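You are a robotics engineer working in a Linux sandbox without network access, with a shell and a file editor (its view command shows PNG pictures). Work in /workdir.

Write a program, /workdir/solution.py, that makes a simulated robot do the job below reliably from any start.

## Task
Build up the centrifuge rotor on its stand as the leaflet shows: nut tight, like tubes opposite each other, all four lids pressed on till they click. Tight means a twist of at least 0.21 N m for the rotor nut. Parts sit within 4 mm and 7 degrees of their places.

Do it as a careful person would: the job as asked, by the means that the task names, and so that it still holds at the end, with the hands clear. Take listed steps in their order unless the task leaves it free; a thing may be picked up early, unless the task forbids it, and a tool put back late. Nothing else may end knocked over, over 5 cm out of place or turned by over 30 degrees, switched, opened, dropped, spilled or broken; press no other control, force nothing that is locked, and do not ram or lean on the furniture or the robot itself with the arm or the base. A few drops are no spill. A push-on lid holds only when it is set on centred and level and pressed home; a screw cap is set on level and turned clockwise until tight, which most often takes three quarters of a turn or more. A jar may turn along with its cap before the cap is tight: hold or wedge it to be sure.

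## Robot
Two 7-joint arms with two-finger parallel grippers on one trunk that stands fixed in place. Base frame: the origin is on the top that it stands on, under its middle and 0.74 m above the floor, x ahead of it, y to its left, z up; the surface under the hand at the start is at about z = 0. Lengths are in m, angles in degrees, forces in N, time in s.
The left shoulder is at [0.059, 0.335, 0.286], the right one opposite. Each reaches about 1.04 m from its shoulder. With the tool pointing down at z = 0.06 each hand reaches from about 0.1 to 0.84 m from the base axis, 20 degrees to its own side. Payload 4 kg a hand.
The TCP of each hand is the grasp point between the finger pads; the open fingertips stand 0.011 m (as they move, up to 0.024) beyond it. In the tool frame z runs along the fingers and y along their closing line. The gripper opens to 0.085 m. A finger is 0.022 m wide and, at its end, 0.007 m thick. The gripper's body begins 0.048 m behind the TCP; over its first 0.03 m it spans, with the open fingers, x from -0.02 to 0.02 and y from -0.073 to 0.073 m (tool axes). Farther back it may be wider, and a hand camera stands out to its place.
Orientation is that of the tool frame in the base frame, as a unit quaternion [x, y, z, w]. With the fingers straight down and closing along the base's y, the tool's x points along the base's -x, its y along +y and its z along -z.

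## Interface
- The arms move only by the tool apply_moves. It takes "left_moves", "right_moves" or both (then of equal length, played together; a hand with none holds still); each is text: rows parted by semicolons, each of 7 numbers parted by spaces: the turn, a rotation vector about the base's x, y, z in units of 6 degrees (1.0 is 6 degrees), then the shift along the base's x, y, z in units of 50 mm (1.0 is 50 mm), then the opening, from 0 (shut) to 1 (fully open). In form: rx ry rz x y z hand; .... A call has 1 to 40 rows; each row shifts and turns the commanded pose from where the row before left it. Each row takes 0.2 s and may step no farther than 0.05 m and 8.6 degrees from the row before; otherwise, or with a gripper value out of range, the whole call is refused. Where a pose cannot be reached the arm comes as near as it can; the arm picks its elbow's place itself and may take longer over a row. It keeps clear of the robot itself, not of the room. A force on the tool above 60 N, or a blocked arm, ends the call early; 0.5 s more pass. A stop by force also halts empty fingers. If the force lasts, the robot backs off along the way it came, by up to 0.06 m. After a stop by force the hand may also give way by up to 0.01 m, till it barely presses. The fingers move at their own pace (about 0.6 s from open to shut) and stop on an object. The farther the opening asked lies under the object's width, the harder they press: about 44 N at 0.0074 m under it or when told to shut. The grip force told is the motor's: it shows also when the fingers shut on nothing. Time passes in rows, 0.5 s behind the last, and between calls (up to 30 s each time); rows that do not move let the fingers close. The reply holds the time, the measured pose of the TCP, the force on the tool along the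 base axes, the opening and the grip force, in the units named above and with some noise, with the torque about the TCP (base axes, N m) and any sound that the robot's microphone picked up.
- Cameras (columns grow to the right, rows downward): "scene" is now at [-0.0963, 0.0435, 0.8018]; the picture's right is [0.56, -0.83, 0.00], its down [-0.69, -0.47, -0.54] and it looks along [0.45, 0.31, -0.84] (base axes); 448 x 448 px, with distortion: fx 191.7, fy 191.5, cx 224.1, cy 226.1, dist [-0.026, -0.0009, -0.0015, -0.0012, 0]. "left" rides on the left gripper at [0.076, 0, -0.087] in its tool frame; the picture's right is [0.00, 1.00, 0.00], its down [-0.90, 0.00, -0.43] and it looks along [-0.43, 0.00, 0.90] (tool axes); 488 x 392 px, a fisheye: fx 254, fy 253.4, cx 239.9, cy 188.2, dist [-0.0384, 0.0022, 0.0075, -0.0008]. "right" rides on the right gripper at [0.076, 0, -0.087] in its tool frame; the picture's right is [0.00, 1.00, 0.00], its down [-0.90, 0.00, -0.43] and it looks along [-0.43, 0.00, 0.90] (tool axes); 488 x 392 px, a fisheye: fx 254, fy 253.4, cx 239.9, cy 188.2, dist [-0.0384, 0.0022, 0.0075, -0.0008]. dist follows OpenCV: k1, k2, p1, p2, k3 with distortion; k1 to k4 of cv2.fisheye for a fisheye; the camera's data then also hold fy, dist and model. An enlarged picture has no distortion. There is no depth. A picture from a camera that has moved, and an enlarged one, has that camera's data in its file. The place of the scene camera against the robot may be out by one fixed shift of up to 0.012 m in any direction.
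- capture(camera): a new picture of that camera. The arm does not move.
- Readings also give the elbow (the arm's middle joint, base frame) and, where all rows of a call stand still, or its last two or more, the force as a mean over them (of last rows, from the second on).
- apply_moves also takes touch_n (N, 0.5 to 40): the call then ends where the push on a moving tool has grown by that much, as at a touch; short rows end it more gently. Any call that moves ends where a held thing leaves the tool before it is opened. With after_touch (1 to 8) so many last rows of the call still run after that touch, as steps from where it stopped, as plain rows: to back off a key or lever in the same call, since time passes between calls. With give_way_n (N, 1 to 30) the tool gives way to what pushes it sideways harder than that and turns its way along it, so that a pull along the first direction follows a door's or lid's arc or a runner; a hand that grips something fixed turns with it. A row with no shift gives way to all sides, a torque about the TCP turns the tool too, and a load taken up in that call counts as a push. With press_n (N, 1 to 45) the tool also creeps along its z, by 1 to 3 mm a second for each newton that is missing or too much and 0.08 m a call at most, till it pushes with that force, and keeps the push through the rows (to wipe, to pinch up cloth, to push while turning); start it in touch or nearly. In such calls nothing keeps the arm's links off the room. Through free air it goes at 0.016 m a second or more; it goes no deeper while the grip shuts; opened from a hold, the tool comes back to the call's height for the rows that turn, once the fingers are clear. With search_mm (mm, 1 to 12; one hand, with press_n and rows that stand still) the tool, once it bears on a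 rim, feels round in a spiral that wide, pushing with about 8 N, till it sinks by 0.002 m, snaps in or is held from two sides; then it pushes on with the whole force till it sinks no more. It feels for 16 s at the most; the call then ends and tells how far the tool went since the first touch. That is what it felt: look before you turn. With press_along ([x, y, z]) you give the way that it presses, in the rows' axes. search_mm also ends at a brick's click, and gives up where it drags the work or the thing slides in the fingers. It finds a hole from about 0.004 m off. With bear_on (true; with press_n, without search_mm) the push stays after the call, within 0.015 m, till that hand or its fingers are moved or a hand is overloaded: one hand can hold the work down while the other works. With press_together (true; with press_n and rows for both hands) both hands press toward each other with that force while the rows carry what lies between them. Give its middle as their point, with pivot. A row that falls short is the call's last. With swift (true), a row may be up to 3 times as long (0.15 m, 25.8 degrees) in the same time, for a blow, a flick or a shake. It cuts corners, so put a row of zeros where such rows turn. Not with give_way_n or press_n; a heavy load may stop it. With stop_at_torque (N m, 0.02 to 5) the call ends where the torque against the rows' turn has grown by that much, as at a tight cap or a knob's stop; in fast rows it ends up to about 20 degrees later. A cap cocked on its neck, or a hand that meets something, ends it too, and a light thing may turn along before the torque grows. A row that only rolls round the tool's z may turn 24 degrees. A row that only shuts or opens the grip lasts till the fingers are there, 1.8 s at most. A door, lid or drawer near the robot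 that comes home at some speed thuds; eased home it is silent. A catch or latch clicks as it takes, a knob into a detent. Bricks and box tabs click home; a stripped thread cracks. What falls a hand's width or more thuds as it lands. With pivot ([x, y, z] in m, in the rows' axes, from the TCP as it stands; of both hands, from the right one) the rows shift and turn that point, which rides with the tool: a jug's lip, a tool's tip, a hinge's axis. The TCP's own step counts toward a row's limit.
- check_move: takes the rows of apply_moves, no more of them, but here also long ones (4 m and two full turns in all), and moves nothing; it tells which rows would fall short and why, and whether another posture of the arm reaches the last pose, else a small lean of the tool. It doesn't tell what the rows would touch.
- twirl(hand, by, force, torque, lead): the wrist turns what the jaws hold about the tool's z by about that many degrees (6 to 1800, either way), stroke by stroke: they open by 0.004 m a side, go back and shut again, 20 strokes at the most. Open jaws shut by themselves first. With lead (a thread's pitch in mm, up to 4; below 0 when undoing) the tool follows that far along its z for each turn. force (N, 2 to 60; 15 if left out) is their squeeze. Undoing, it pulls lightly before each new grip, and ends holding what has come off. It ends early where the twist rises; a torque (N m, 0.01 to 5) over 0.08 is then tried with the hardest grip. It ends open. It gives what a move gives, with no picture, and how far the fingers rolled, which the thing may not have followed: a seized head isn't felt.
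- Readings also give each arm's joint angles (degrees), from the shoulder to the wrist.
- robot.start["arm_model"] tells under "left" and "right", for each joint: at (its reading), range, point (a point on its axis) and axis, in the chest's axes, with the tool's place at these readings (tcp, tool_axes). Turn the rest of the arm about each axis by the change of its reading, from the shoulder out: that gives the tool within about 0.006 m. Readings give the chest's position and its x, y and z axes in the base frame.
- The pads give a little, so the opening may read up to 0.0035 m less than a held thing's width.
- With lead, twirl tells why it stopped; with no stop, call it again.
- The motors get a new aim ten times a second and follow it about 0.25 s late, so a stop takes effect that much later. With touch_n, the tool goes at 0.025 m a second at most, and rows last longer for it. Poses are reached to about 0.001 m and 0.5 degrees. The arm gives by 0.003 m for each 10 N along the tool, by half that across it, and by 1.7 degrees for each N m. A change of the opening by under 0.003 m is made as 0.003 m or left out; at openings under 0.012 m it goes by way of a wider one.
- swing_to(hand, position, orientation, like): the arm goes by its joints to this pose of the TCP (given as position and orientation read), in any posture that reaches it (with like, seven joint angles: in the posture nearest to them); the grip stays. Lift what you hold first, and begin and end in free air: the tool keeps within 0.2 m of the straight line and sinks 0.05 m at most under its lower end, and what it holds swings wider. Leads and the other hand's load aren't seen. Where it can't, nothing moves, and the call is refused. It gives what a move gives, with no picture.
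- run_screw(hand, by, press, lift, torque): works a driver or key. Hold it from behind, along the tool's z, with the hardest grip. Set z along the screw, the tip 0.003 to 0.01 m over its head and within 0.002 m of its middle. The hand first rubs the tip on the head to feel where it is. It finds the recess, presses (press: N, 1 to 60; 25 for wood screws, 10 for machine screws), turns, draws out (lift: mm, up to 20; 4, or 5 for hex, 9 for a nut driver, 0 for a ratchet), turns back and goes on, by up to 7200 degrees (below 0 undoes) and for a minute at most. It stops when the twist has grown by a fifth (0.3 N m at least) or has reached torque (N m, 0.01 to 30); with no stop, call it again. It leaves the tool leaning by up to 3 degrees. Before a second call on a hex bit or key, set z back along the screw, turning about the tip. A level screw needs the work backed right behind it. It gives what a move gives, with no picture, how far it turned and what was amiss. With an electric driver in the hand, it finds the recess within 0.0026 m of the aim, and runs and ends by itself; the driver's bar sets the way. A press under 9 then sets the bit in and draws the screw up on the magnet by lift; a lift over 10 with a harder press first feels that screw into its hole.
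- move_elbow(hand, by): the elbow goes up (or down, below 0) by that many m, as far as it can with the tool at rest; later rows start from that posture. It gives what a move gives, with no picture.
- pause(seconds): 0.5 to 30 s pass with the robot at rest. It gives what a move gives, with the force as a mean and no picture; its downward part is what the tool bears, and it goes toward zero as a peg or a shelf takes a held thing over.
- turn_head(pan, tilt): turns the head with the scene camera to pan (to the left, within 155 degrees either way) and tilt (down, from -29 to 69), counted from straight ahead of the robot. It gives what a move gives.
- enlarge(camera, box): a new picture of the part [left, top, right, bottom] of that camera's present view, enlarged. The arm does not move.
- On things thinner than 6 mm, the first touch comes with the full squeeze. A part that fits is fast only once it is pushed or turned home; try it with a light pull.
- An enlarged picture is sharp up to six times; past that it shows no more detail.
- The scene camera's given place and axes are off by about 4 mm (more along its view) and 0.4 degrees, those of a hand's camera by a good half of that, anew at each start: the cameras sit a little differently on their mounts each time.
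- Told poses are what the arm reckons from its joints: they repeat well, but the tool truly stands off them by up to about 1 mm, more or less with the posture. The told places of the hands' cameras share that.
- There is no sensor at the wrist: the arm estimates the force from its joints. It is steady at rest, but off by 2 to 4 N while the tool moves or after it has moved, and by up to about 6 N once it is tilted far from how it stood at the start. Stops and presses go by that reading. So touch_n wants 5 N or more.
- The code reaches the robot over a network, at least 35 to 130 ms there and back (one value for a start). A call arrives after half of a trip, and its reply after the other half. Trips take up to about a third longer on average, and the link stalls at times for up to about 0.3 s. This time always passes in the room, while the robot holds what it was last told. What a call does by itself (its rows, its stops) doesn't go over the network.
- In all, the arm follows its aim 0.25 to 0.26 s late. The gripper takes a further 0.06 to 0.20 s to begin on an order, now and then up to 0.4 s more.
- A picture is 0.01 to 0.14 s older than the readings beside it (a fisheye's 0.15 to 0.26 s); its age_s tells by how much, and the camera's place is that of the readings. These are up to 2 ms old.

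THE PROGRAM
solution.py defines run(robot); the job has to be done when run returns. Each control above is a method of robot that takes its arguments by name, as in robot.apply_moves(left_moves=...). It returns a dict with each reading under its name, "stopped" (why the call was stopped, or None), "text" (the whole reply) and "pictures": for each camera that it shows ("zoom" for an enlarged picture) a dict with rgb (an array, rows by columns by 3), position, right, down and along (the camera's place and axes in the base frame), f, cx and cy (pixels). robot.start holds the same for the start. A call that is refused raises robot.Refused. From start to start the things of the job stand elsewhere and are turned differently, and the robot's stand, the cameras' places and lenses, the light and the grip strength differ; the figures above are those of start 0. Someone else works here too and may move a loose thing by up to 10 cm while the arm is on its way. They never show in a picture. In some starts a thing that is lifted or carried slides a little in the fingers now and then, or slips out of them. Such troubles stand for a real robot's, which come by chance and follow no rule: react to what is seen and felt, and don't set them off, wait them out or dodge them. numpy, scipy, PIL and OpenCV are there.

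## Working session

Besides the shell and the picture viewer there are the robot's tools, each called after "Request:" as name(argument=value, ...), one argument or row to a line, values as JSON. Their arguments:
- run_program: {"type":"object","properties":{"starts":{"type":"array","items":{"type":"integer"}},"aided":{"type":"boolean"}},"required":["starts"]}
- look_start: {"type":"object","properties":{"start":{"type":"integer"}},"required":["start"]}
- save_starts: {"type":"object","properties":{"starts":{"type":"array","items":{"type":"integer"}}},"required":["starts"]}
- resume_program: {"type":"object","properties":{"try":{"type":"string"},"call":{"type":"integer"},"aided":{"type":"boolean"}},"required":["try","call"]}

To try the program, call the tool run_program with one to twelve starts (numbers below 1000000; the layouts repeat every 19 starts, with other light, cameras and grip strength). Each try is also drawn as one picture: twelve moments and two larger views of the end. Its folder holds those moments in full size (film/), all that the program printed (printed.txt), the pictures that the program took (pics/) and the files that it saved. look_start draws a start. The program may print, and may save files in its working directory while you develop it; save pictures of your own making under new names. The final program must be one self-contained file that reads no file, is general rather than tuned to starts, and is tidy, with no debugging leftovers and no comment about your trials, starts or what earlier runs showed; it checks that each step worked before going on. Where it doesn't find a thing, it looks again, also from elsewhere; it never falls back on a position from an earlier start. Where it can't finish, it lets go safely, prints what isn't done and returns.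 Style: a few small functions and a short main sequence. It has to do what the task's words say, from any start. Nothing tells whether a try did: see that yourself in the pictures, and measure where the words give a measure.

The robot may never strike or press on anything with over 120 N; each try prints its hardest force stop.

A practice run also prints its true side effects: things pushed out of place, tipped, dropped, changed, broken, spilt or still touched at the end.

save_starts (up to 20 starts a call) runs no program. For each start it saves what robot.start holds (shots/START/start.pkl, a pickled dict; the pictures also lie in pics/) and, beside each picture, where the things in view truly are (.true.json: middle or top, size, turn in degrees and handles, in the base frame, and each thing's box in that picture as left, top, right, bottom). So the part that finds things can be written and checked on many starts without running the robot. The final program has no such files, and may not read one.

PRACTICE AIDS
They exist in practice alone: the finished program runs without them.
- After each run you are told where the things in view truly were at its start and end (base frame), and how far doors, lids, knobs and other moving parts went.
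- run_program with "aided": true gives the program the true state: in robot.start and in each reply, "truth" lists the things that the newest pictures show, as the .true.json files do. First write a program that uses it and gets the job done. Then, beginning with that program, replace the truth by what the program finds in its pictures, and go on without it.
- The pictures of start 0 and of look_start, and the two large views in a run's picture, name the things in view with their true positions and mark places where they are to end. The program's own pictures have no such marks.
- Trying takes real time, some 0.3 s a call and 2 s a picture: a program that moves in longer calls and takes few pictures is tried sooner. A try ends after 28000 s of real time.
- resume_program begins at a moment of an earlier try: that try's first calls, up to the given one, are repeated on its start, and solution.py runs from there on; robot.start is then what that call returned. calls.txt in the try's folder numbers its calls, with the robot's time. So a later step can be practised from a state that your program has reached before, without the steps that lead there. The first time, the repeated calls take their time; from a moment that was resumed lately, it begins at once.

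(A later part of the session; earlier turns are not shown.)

```bash
cd /workdir && ls && wc -l src/*.py && ls runs | tail -8
```

```text
__pycache__
all.txt
brief.sh
build.sh
colstat.py
corr0.npy
dev.py
dev_hand.py
dev_log.py
dims.py
dims2.py
dims3.py
ed.py
exp2.py
exp_survey.py
explib.py
fallback_v1.py
lay.py
meas.py
mock.py
mont.py
o1.txt
o2.txt
old_f_job.txt
p1.py
p2.py
p3.py
p4.py
p5.py
p6.py
p7.py
p8.py
pics
pm.py
runs
seg.py
shots
show.py
solution.py
src
src_v1
src_v2
src_v3
st1.py
start0
stock_014_start39.pkl
stock_014_start44.pkl
stock_014_start46.pkl
stock_014_start50.pkl
stock_018_start51.pkl
stock_018_start54.pkl
stock_025_start57.pkl
stock_025_start58.pkl
stock_025_start59.pkl
stock_025_start60.pkl
stock_025_start61.pkl
stock_025_start62.pkl
stock_025_start63.pkl
stock_025_start64.pkl
sum21.sh
t10.py
t11.py
t12.py
t13.py
t14.py
t15.py
t16.py
t17.py
t18.py
t19.py
t2.py
t20.py
t21.py
t22.py
t23.py
t24.py
t25.py
t26.py
t27.py
t28.py
t29.py
t3.py
t4.py
t5.py
t6.py
t7.py
t8.py
t9.py
t_det.py
tubeprof.py
vf.py
x_drop.py
x_exam.py
x_force.py
x_search.py
x_slip.py
x_why.py
  145 src/a_kin.py
  121 src/b_parts.py
   82 src/c_pic.py
  194 src/d_find.py
  188 src/e_arm.py
  209 src/f_look.py
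  490 src/g_job.py
 1429 total
030_start68
031_start71
031_start72
031_start73
032_start71
032_start72
032_start74
032_start75
```

```bash
cd /workdir && cat src/a_kin.py src/b_parts.py
```

```text
import re
from contextlib import suppress
from itertools import combinations_with_replacement

import cv2
import numpy as np
from scipy.optimize import least_squares
from scipy.spatial.transform import Rotation

UP = np.array([0.0, 0.0, 1.0])

# ---------------------------------------------------------------- geometry


def unit(v):
    return v / np.maximum(np.linalg.norm(v, axis=-1, keepdims=True), 1e-12)


def wrap(angle, period=360):
    return (angle + period / 2) % period - period / 2


def heading(yaw):
    a = np.radians(yaw)
    return np.stack([np.cos(a), np.sin(a), 0 * a], -1)


def bearing(v):
    return np.degrees(np.arctan2(v[..., 1], v[..., 0]))


def flat(v):
    return np.linalg.norm(np.asarray(v)[..., :2], axis=-1)


def turn(axis, angle):
    """Rotation matrices about "y" or "z" by any array of angles in degrees."""
    a = np.radians(angle)
    c, s, o, i = np.cos(a), np.sin(a), 0 * a, 0 * a + 1
    m = [c, -s, o, s, c, o, o, o, i] if axis == "z" else [c, o, s, o, i, o, -s, o, c]
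    return np.stack(m, -1).reshape(np.shape(a) + (3, 3))


def tool_axes(yaw, pitch):
    """Jaws level, camera on the side of yaw, fingers leaning that way by pitch."""
    return turn("z", yaw) @ turn("y", -pitch) @ np.diag([1.0, -1.0, -1.0])


def pose(position, axes=np.eye(3)):
    position, axes = np.asarray(position, float), np.asarray(axes, float)
    m = np.zeros(np.broadcast_shapes(position.shape[:-1], axes.shape[:-2]) + (4, 4))
    m[..., :3, :3], m[..., :3, 3], m[..., 3, 3] = axes, position, 1
    return m


def nudge(v):
    """The pose made of a shift and a rotation vector in degrees."""
    return pose(v[..., :3], Rotation.from_rotvec(v[..., 3:], degrees=True).as_matrix())


def shifted(frame, by):
    return pose(frame[..., :3, 3] + by, frame[..., :3, :3])


def place(frame, points):
    return points @ np.swapaxes(frame[..., :3, :3], -1, -2) + frame[..., None, :3, 3]


def rotation_between(a, b):
    return Rotation.from_matrix(b[:3, :3] @ a[:3, :3].T).as_rotvec(degrees=True)


def between(start, end, count):
    """Poses along the straight way from start to end."""
    share = np.linspace(0, 1, count)[:, None]
    turned = Rotation.from_rotvec(share * rotation_between(start, end), degrees=True).as_matrix()
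    return pose(start[:3, 3] + share * (end - start)[:3, 3], turned @ start[:3, :3])


def lean(frame):
    return np.degrees(np.arccos(np.clip(frame[..., 2, 2], -1, 1)))


# ---------------------------------------------------------------- the arm

UPPER_ARM, FOREARM, WRIST_TO_TCP = 0.4208, 0.3143, 0.3095
SHOULDER = {"left": np.array([0.06, 0.33, 0.2858]), "right": np.array([0.06, -0.33, 0.2858])}
JOINT_SIGN = {"left": np.array([-1, 1, 1, 1, 1, 1, 1]), "right": np.array([1, 1, -1, 1, -1, 1, -1])}
JOINT_LOW = np.array([-170, -120, -170, 16, -165, -112, -168])
JOINT_HIGH = np.array([170, 120, 170, 141, 165, 112, 168])


def forward(side, joints):
    """Tool pose, elbow and wrist at these joint angles."""
    q = np.moveaxis(joints * JOINT_SIGN[side], -1, 0)
    upper = turn("z", q[0]) @ turn("y", q[1]) @ turn("z", q[2])
    fore = upper @ turn("y", q[3])
    axes = fore @ turn("z", q[4]) @ turn("y", q[5]) @ turn("z", q[6] + 180)
    elbow = SHOULDER[side] + UPPER_ARM * upper[..., 2]
    wrist = elbow + FOREARM * fore[..., 2]
    return pose(wrist + WRIST_TO_TCP * axes[..., 2], axes), elbow, wrist


def euler_zyz(m, sign=1):
    a = np.arctan2(sign * m[..., 1, 2], sign * m[..., 0, 2])
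    b = sign * np.arccos(np.clip(m[..., 2, 2], -1, 1))
    c = np.arctan2(sign * m[..., 2, 1], -sign * m[..., 2, 0])
    return np.degrees([a, b, c])


def inverse(side, tool, swivel, flip):
    """Joint angles with the elbow swivelled from its highest place and the wrist bent either way."""
    reach = tool[..., :3, 3] - WRIST_TO_TCP * tool[..., :3, 2] - SHOULDER[side]
    d = np.linalg.norm(reach, axis=-1, keepdims=True)
    bend = np.arccos(np.clip((d**2 - UPPER_ARM**2 - FOREARM**2) / (2 * UPPER_ARM * FOREARM), -0.999, 0.999))
    rise = np.arctan2(FOREARM * np.sin(bend), UPPER_ARM + FOREARM * np.cos(bend))
    ahead = reach / d
    across = unit(np.cross(UP, ahead))
    out = np.cos(np.radians(swivel)) * np.cross(ahead, across) + np.sin(np.radians(swivel)) * across
    z = np.cos(rise) * ahead + np.sin(rise) * out
    x = np.sin(rise) * ahead - np.cos(rise) * out
    upper = np.stack([x, np.cross(z, x), z], -1)
    elbow = np.degrees(bend[..., 0])
    wrist = np.swapaxes(upper @ turn("y", elbow), -1, -2) @ tool[..., :3, :3] @ turn("z", 180.0)
    shoulder = euler_zyz(upper, np.where(upper[..., 2, 0] < 0, 1, -1))
    return np.stack([*shoulder, elbow, *euler_zyz(wrist, flip)], -1) * JOINT_SIGN[side]


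def postures(side, paths):
    """For each path of tool poses, the easiest joint angles along it and their cost (inf: none)."""
    options, costs = [], []
    for swivel in (0, -15, 15, -30, 30, -45, 45):
        for flip in (1, -1):
            q = inverse(side, paths, swivel, flip)
            room = np.minimum(q - JOINT_LOW, JOINT_HIGH - q)
            cost = (np.clip(1 - room / 20, 0, 1) ** 2).sum(-1) + (q[..., 4] / 120) ** 2
            cost += 2 * np.clip(1 - abs(q[..., 5]) / 25, 0, 1) + 0.3 * (q[..., 6] / 180) ** 2
            cost = np.where(room.min(-1) < 0, np.inf, cost).max(-1) + (swivel / 45) ** 2
            travel = abs(np.diff(q, axis=-2)).max((-1, -2), initial=0)
            options.append(q)
            costs.append(np.where(travel > 60, np.inf, cost))
    best = np.argmin(costs, 0)
    index = np.arange(len(paths))
    return np.array(options)[best, index], np.array(costs)[best, index]

# ---------------------------------------------------------------- the parts


def circle(radius, height, count=72):
    """Points and tangents of a ring."""
    out = heading(np.arange(count) * 360 / count)
    return out * radius + UP * height, np.cross(UP, out)


def segment(start, end, count):
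    return np.linspace(start, end, count + 2)[1:-1], np.tile(unit(end - start), (count, 1))


def joined(pieces):
    return [np.concatenate(arrays) for arrays in zip(*pieces)]


def outline(corners, height, fold):
    """Edges through corners (mm, anticlockwise), mirrored about x and repeated fold times round z."""
    half = np.c_[corners, np.full(len(corners), height)] / 1000
    ends = [(a, b) for line in (half, half[::-1] * [1, -1, 1]) for a, b in zip(line, line[1:])]
    points, tangents = joined(segment(a, b, 3 + int(flat(b - a) / 0.004)) for a, b in ends)
    return joined((points @ axes.T, tangents @ axes.T) for axes in turn("z", np.arange(fold) * 360 / fold))


class Kind:
    """A sort of part, in mm from the middle of its foot: rings (radius, height) and straight edges.

    rim is the edge that tells it from above, grip the lowest height for the fingertips, and width its width there.
    """

    def __init__(self, name, count, colour, outside, inside=(), lines=None, fold=0, rim=None, grip=0, width=0):
        self.name, self.count, self.colour, self.lines, self.fold = name, count, colour, lines, fold
        self.outside, self.inside = np.array(outside) / 1000, np.reshape(inside, (-1, 2)) / 1000
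        self.height, self.grip, self.width = self.outside[-1, 1], grip / 1000, width / 1000
        self.mouth = 2 * self.inside[self.inside[:, 1] == self.height, 0].sum()
        self.rim = circle(*np.array(rim) / 1000) if rim else lines
        self.ends = np.eye(4), pose(self.height * UP, turn("y", 180.0))
        self.radius = max(self.outside[:, 0].max(), flat(lines[0]).max() if lines else 0)

    def hull(self, margin=0.0):
        heights = np.linspace(-margin / 2, self.height + margin / 2, 3)
        return joined(circle(self.radius + margin, height, 24) for height in heights)[0]

    def resting(self, spot, tilt, yaw):
        """The frame of such a part on the top, with its middle over spot and its axis tilted toward yaw."""
        axes = turn("z", yaw) @ turn("y", tilt)
        middle = (self.width * flat(axes[:, 2]) + self.height * abs(axes[2, 2])) / 2
        return pose(spot * [1, 1, 0] + middle * UP - self.height / 2 * axes[:, 2], axes)

    def hides(self, points, eye, wall, sign):
        ray = points[:, None] + unit(eye - points)[:, None] * np.geomspace(0.0005, 0.25, 44)[:, None]
        depth = sign * (np.interp(ray[..., 2], wall[:, 1], wall[:, 0]) - flat(ray))
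        return ((depth > 1e-4) & (ray[..., 2] > 0) & (ray[..., 2] < self.height)).any(1)

    def edges(self, frame, eye):
        """Points and tangents, in the part's own frame, of the edges that show from the eye."""
        eye = place(np.linalg.inv(frame), eye[None])[0]
        outer = [circle(*ring) for ring in self.outside] + ([self.lines] if self.lines else [])
        for low, high in zip(self.outside, self.outside[1:]):
            if high[1] - low[1] > 0.008 and flat(eye) > 1.2 * low[0]:
                for side in heading(bearing(eye) + np.degrees(np.arccos(low[0] / flat(eye))) * np.array([-1, 1])):
                    ends = [side * radius + UP * height for radius, height in (low, high)]
                    outer.append(segment(*ends, int((high[1] - low[1]) / 0.003)))
        mouth = abs(self.inside[:, 1] - self.height * (eye[2] > 0)) < 0.0015
        inner = [circle(*ring) for ring in self.inside if mouth.any()]
        shown = []
        for pieces, wall, sign in ((outer, self.outside, 1), (inner, self.inside, -1)):
            for points, tangents in pieces:
                seen = ~self.hides(points, eye, wall, sign)
                shown.append((points[seen], tangents[seen]))
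        return joined(shown)


FORKS = outline([(17, 4), (48.9, 36.4), (86.9, 36.4), (86.9, 45.9), (51.9, 51.9)], 15.9, 4)
LUGS = outline([(34.2, 0), (34.2, 9.35), (25.5, 9.35)], 65.7, 2)
SLEEVE = [(21.5, 0.5), (21.55, 87.5), (21, 88)]

STAND = Kind("stand", 1, "white", [(110.5, 11.5), (17.15, 11.6), (17.15, 60.6), (8, 60.7), (8, 90), (5, 94),
                                   (5, 111), (4.04, 112)], rim=(110.5, 11.5))
RACK = Kind("rack", 1, "white", [(56, 40)], lines=outline([(56, 0), (56, 56)], 40, 4), fold=4)
YOKE = Kind("yoke", 1, "dark", [(19.85, 16), (19.85, 34)], [(8.46, 34)], FORKS, 4, grip=18, width=40)
NUT = Kind("nut", 1, 5, [(16, 1), (16, 17.6), (15.45, 18)], [(5.55, 1), (5.8, 18)],
           rim=(16, 18), grip=2.5, width=32)
BUCKET = Kind("bucket", 4, 220, [(27, 1), (27.05, 71.5), (24.9, 72.5), (24.9, 79.3), (24.3, 80)],
              [(22.2, 4), (22.2, 78.7), (23.4, 80)], LUGS, 2, rim=(25, 79), grip=54, width=54)
NARROW_ADAPTER = Kind("narrow adapter", 2, 136, SLEEVE, [(8.56, 86), (10.6, 88)], rim=(21.5, 88), grip=66, width=43)
WIDE_ADAPTER = Kind("wide adapter", 2, 50, SLEEVE, [(15.07, 86), (17.1, 88)], rim=(21.5, 88), grip=66, width=43)
NARROW_TUBE = Kind("narrow tube", 2, 272, [(8, 22), (8, 103.2), (10.5, 103.3), (10.45, 113.7), (9.5, 115)],
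                   rim=(10.5, 119), grip=92, width=21)
WIDE_TUBE = Kind("wide tube", 2, 24, [(14.5, 1), (14.5, 102.9), (16.9, 103), (16.9, 113.8), (16, 115)],
                 rim=(17, 116), grip=92, width=34)
LID = Kind("lid", 4, "white", [(28.1, 0), (28.1, 6.4), (28.05, 55.4), (28.05, 57.8), (26.05, 60)],
           [(25.2, 0), (25.2, 57)], rim=(28, 59), grip=30, width=56)
KINDS = [STAND, RACK, YOKE, NUT, BUCKET, NARROW_ADAPTER, WIDE_ADAPTER, NARROW_TUBE, WIDE_TUBE, LID]


class Part:
    def __init__(self, kind, frame, score=0.0):
        self.kind, self.frame, self.score = kind, frame, score

    @property
    def foot(self):
        return self.frame[:3, 3]

    @property
    def middle(self):
        return self.at(self.kind.height / 2)

    @property
    def upright(self):
        return lean(self.frame) < 12

    def at(self, height):
        return self.foot + height * self.frame[:3, 2]

    def hides(self, points, eye):
        local = place(np.linalg.inv(self.frame), np.r_[points, [eye]])
        return self.kind.hides(local[:-1], local[-1], self.kind.outside, 1)
```

```bash
cd /workdir && cat src/c_pic.py src/d_find.py
```

```text
# ---------------------------------------------------------------- pictures


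class Picture:
    def __init__(self, data, correction=np.eye(4)):
        self.data, self.rgb, self.screens = data, data["rgb"], []
        axes = np.stack([data["right"], data["down"], data["along"]], -1)
        self.told = pose(data["position"], Rotation.from_matrix(axes).as_matrix())
        self.camera = self.told @ correction

    @property
    def eye(self):
        return self.camera[:3, 3]

    def project(self, points):
        data, p = self.data, (points - self.eye) @ self.camera[:3, :3]
        xy = p[..., :2] / np.maximum(p[..., 2:], 1e-3)
        if data.get("model") == "fisheye":
            angle = np.arctan(flat(xy))[..., None]
            xy = unit(xy) * angle * np.polyval([*data["dist"][3::-1], 1], angle**2)
        elif "dist" in data:
            k1, k2, p1, p2, k3 = data["dist"]
            r2 = np.minimum(flat(xy)[..., None] ** 2, 4)
            xy = xy * (np.polyval([k3, k2, k1, 1], r2) + 2 * (xy @ [p2, p1])[..., None]) + r2 * [p2, p1]
        return xy * [data["f"], data.get("fy", data["f"])] + [data["cx"], data["cy"]]

    def shows(self, pixels, margin=3):
        return ((pixels > margin) & (pixels < np.array(self.rgb.shape[1::-1]) - 1 - margin)).all(-1)

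    def edges(self, kind, frame):
        """The edges of a part that neither it nor the parts in screens hide."""
        points, tangents = kind.edges(frame, self.eye)
        hidden = np.zeros(len(points), bool)
        for screen in self.screens:
            hidden |= screen.hides(place(frame, points), self.eye)
        keep = ~hidden | (hidden.mean() > 0.9)
        return points[keep], tangents[keep]

    def strength(self, gradients, frames, edges):
        """How clearly the edges of a part show at each of the frames, point by point."""
        pixels = self.project(place(frames, edges[0]))
        along = self.project(place(frames, edges[0] + 1e-4 * edges[1])) - pixels
        return edge_strength(gradients, pixels, unit(along))

    def gradients(self, blur):
        smooth = cv2.GaussianBlur(np.sqrt(self.rgb.astype(np.float32) + 4) * 16, (0, 0), blur)
        return [cv2.Sobel(smooth, -1, *order, scale=blur / 8) for order in ((1, 0), (0, 1))]


def sample(image, pixels):
    grid = pixels.reshape(len(pixels), -1, 2).astype(np.float32)
    return cv2.remap(image, grid, None, cv2.INTER_LINEAR).reshape(pixels.shape[:-1] + image.shape[2:])


def edge_strength(gradients, pixels, directions):
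    """How clearly an edge runs through each pixel in its direction, from 0 to 1."""
    gx, gy = (sample(g, pixels) for g in gradients)
    across = np.linalg.norm(gx * directions[..., 1:] - gy * directions[..., :1], axis=-1)
    along = np.linalg.norm(gx * directions[..., :1] + gy * directions[..., 1:], axis=-1)
    return across**2 / ((across + 2 * along + 4) * (across + along + 1))


def edge_matches(picture, gradients, frame, edges, reach):
    """The model's edge points, their normals, and the nearest picture edge on each with its weight."""
    points, tangents = edges
    pixels = picture.project(place(frame, points))
    directions = unit(picture.project(place(frame, points + 1e-4 * tangents)) - pixels)
    normals = directions[:, ::-1] * [1, -1]
    steps = np.arange(-2 * reach, 2 * reach + 0.1, 0.5)
    strength = edge_strength(gradients, pixels[:, None] + steps[:, None] * normals[:, None], directions[:, None])
    before, middle, after = strength[:, :-2], strength[:, 1:-1], strength[:, 2:]
    merit = middle * (middle >= before) * (middle > after) * np.exp(-0.5 * (steps[1:-1] / reach) ** 2)
    best = np.arange(len(points)), merit.argmax(1)
    bow = np.minimum(before[best] - 2 * middle[best] + after[best], -1e-6)
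    offset = steps[1:-1][best[1]] + np.clip(0.25 * (before[best] - after[best]) / bow, -0.25, 0.25)
    return points, normals, pixels + offset[:, None] * normals, merit[best] * picture.shows(pixels)


def misfit(picture, frame, matches):
    points, normals, found, _ = matches
    return ((picture.project(place(frame, points)) - found) * normals).sum(-1)



# ---------------------------------------------------------------- finding parts

CELL = 0.0025


def top_grey(rgb):
    """The colour that the pale top has in a picture."""
    pixels = rgb[::4, ::4].reshape(-1, 3).astype(float)
    pixels, grey = pixels[(pixels.min(1) > 60) & (pixels.max(1) < 250)], np.ones(3)
    for tolerance in (0.35, 0.2, 0.1):
        tint = np.ptp(pixels / grey, axis=1) / (pixels / grey).max(1)
        grey = np.median(pixels[tint <= max(tolerance, np.percentile(tint, 10))], 0)
    return grey.astype(np.float32)


def likeness(image, colour):
    """How well each pixel of an image, scaled by the top's grey, fits a hue in degrees, "white" or "dark"."""
    hue, tint, light = cv2.split(cv2.cvtColor(image, cv2.COLOR_RGB2HSV))
    if colour in ("white", "dark"):
        shade = np.interp(light, *(([0.8, 1.15], [0, 1]) if colour == "white" else ([0.6, 0.85], [1, 0])))
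        return shade * np.interp(tint, [0.2, 0.35], [1, 0])
    return np.interp(abs(wrap(hue - colour)), [9, 18], [1, 0]) * np.interp(tint, [0.1, 0.28], [0, 1])


def plan_grid(middle, reach):
    steps = np.arange(-reach, reach, CELL)
    return np.stack([*np.meshgrid(middle[0] + steps, middle[1] + steps), np.zeros((len(steps),) * 2)], -1)


def stencil(points, weights, size):
    image = np.zeros((2 * size + 1, 2 * size + 1), np.float32)
    cells = np.round(points[:, :2] / CELL).astype(int) + size
    np.add.at(image, (cells[:, 1], cells[:, 0]), weights / len(points))
    return image


def rim_scores(picture, image, kind, grid, yaws):
    """For each yaw and each place of the grid, how well the kind's rim and colour show there."""
    points, tangents = kind.rim
    pixels = picture.project(grid + UP * points[0, 2])
    plan = sample(image, pixels)
    gx, gy = (cv2.Sobel(cv2.GaussianBlur(plan, (0, 0), 0.7), -1, *order, scale=1 / 8) for order in ((1, 0), (0, 1)))
    energy = (gx**2 + gy**2).sum(-1) + 0.04**2
    slant = ((gy**2 - gx**2).sum(-1) / energy, -2 * (gx * gy).sum(-1) / energy)
    colour = likeness(plan, kind.colour).astype(np.float32)
    size = int(flat(points).max() / CELL) + 2
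    for axes in turn("z", yaws):
        spots, along = points @ axes.T, tangents @ axes.T
        weights = along[:, 0] ** 2 - along[:, 1] ** 2, 2 * along[:, 0] * along[:, 1]
        edge = sum(cv2.filter2D(field, -1, stencil(spots, w, size)) for field, w in zip(slant, weights))
        inward = 0.004 * np.cross(UP, along)
        near, deep = (cv2.filter2D(colour, -1, stencil(spots + depth * inward, 1, size)) for depth in (1, 2))
        yield cv2.GaussianBlur(np.maximum(edge, 0) ** 2 * np.minimum(near, deep), (0, 0), 0.6)


def detect(pictures, kinds, middle, reach):
    """Upright parts within reach of the middle, the clearest of each kind first."""
    grid = plan_grid(middle, reach + 0.12)
    within = abs(grid - middle)[..., :2].max(-1) <= reach
    images, found = [picture.rgb / top_grey(picture.rgb) for picture in pictures], []
    for kind in kinds:
        yaws = np.arange(0.0, 90, 4.5) if kind.fold == 4 else np.zeros(1)
        best = second = 0
        for picture, image in zip(pictures, images):
            scores = np.array(list(rim_scores(picture, image, kind, grid, yaws))) * within
            best, second = np.maximum(best, scores), np.maximum(second, np.minimum(best, scores))
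        scores = best if len(pictures) == 1 else (best + 2 * second) / 3
        for _ in range(kind.count + 2):
            peak = np.unravel_index(scores.argmax(), scores.shape)
            found.append(Part(kind, pose(grid[peak[1:]], turn("z", yaws[peak[0]])), scores[peak]))
            scores[:, flat(grid - grid[peak[1:]]) < kind.radius + 0.01] = 0
    return found


def changes(pictures, earlier, known, grid):
    """Places where something shows that is no known part and was not in the earlier pictures, the clearest first."""
    plans, spots = [], []
    for now, then in zip(pictures, earlier):
        new, old = (cv2.GaussianBlur(np.log(p.rgb.astype(np.float32) + 20), (0, 0), 0.8) for p in (now, then))
        new -= np.median(new - old)
        beyond = np.maximum(new - cv2.dilate(old, None, iterations=3), cv2.erode(old, None, iterations=3) - new)
        contrast = cv2.morphologyEx(new, cv2.MORPH_GRADIENT, None, iterations=2)
        fresh = np.clip(np.minimum(beyond.max(-1) / 0.06, contrast.max(-1) / 0.1) - 0.8, 0, 1)
        for part in known:
            pixels = now.project(place(part.frame, part.kind.hull(0.006)))
            cv2.fillConvexPoly(fresh, cv2.convexHull(pixels.astype(np.int32)), 0)
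        plans.append(cv2.GaussianBlur(sample(fresh, now.project(grid + 0.02 * UP)), (0, 0), 10))
    scores = np.sort(plans, 0)[-3:-1].mean(0)
    while scores.max() > 0.04 and len(spots) < 12:
        spots.append(grid[np.unravel_index(scores.argmax(), scores.shape)])
        scores[flat(grid - spots[-1]) < 0.06] = 0
    return spots


def pixel_size(picture, point):
    return np.linalg.norm(point - picture.eye) / picture.data["f"]


def search(pictures, kind, frame, pivot, slack):
    """The best of ever finer grids of poses round frame, up to slack along and about the pivot's axes."""
    local = np.linalg.inv(pivot) @ frame
    points = place(local, kind.edges(frame, pictures[0].eye)[0])
    lever = np.r_[1, 1, 1, np.radians([np.linalg.norm(np.cross(axis, points), axis=1).mean() for axis in np.eye(3)])]
    finest = 1.5 * min(pixel_size(picture, frame[:3, 3]) for picture in pictures)
    best, span = np.zeros(6), slack * lever
    while span.max() > finest:
        step = next(s for s in finest * 1.15 ** np.arange(60) if np.prod(2 * np.round(span / s) + 1) < 3000)
        ranges = [np.arange(-n, n + 1) * step for n in np.round(span / step)]
        tries = best + np.stack(np.meshgrid(*ranges), -1).reshape(-1, 6) / lever
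        frames, scores = pivot @ nudge(tries) @ local, 0
        for picture in pictures:
            points, tangents = picture.edges(kind, pivot @ nudge(best) @ local)
            every = len(points) * len(tries) // 500000 + 1
            gradients = picture.gradients(max(1.0, 0.6 * step / pixel_size(picture, frame[:3, 3])))
            scores = scores + picture.strength(gradients, frames, (points[::every], tangents[::every])).mean(1)
        best = tries[scores.argmax()]
        span = np.minimum(span, min(2.5 * step, 0.7 * span.max())) * (step > finest)
    return best


def fit(pictures, kind, frame, slack, pivot=None):
    """The part whose edges fit the pictures best, up to slack (mm, degrees) from frame in the pivot's axes."""
    pivot = frame if pivot is None else pivot
    local, slack = np.linalg.inv(pivot) @ frame, np.array(slack) / [1000, 1000, 1000, 1, 1, 1]
    gradients = [picture.gradients(1.2) for picture in pictures]

    def placed(share):
        return pivot @ nudge(share * slack) @ local

    def errors(share, matches):
        return np.concatenate([2 * share] + [misfit(p, placed(share), m) * m[3] for p, m in zip(pictures, matches)])

    def refined(offset):
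        share = offset / np.maximum(slack, 1e-9) * (slack > 0)
        edges = [picture.edges(kind, placed(share)) for picture in pictures]
        for reach in (3, 2, 1.5):
            matches = [edge_matches(p, g, placed(share), e, reach) for p, g, e in zip(pictures, gradients, edges)]
            share = least_squares(errors, share, loss="cauchy", f_scale=0.5, xtol=1e-3, args=[matches]).x
        return Part(kind, placed(share), np.mean([match[3].mean() for match in matches]))

    found = search(pictures, kind, frame, pivot, slack)
    sight = np.r_[unit(place(frame, kind.height * UP[None])[0] - pictures[0].eye) @ pivot[:3, :3], 0, 0, 0]
    depths = np.arange(-0.006, 0.007, 0.003) if slack[2] else [0]
    part = max(map(refined, [0 * found] + [found + depth * sight for depth in depths]), key=lambda part: part.score)
    return turned_to_lugs(pictures, part) if kind is BUCKET and slack[5] and part.upright else part


def turned_to_lugs(pictures, bucket):
    """The bucket turned to where its lugs show clearly, if they do."""
    frames, scores = bucket.frame @ pose(np.zeros(3), turn("z", np.arange(-90.0, 90, 0.5))), 0
    for picture in pictures:
        shown = np.array([~bucket.hides(points, picture.eye) for points in place(frames, LUGS[0])])
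        scores = scores + (picture.strength(picture.gradients(1.2), frames, LUGS) * shown).sum(1) / (shown.sum(1) + 5)
    return Part(BUCKET, frames[scores.argmax()], bucket.score) if scores.max() > 0.25 * len(pictures) else bucket


def fit_fallen(pictures, kind, frame, slack):
    """Like fit, with the slack along the top and upward, and for tilting and turning about the part's middle."""
    return fit(pictures, kind, frame, slack, pose(Part(kind, frame).middle, turn("z", bearing(frame[:3, 1]) - 90)))


def has_colour(picture, grey, part):
    ring = place(part.frame, circle(0.4 * part.kind.width, part.kind.height - 0.005)[0])
    colours = sample(picture.rgb / grey, picture.project(ring)[None])
    if part.kind.colour == "white":
        colours *= 1.2 / (colours.max(-1, keepdims=True) + 0.01)
    return likeness(colours, part.kind.colour).mean() > 0.4


def ways_to_rest(picture, kind, spot):
    """Standing, upside down, leaning or lying near the spot: how each fits a picture from above."""
    slack = 10 + 350 * kind.height
    for tilt in (0.0, 180.0):
        yield fit_fallen([picture], kind, kind.resting(spot, tilt, 0.0), [slack, slack, 0, 0, 0, 45 * bool(kind.fold)])
    for tilt in (30.0, 60.0, 90.0):
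        for yaw in np.arange(0.0, 360, 45):
            yield fit_fallen([picture], kind, kind.resting(spot, tilt, yaw), [slack, slack, 0, 0, 0, 24])


def hollowness(pictures, part):
    """How much the end that should be open looks so, from -1 to 1; a lid's tells only when it faces the camera."""
    kind = part.kind
    end, least = (0.0, 0.5) if kind is LID else (kind.height, 0.1)
    disc = place(part.frame, joined(circle(share * kind.width, end, 24) for share in np.linspace(0.05, 0.42, 6))[0])
    facing = [p for p in pictures if unit(p.eye - disc[0]) @ unit(part.at(end) - part.middle) > least]
    spreads = [np.log(sample(cv2.blur(p.rgb, (3, 3)), p.project(disc)[None]).sum(-1) + 30.0).std() for p in facing]
    return min(np.mean(spreads) / 0.09 - 1, 1) if spreads and len(kind.inside) else 0


def right_way_round(pictures, part):
    ways = [fit_fallen(pictures, part.kind, part.frame @ end, [2, 2, 2, 0, 2, 2]) for end in part.kind.ends]
    return max(ways, key=lambda way: way.score + 0.2 * hollowness(pictures, way))
```

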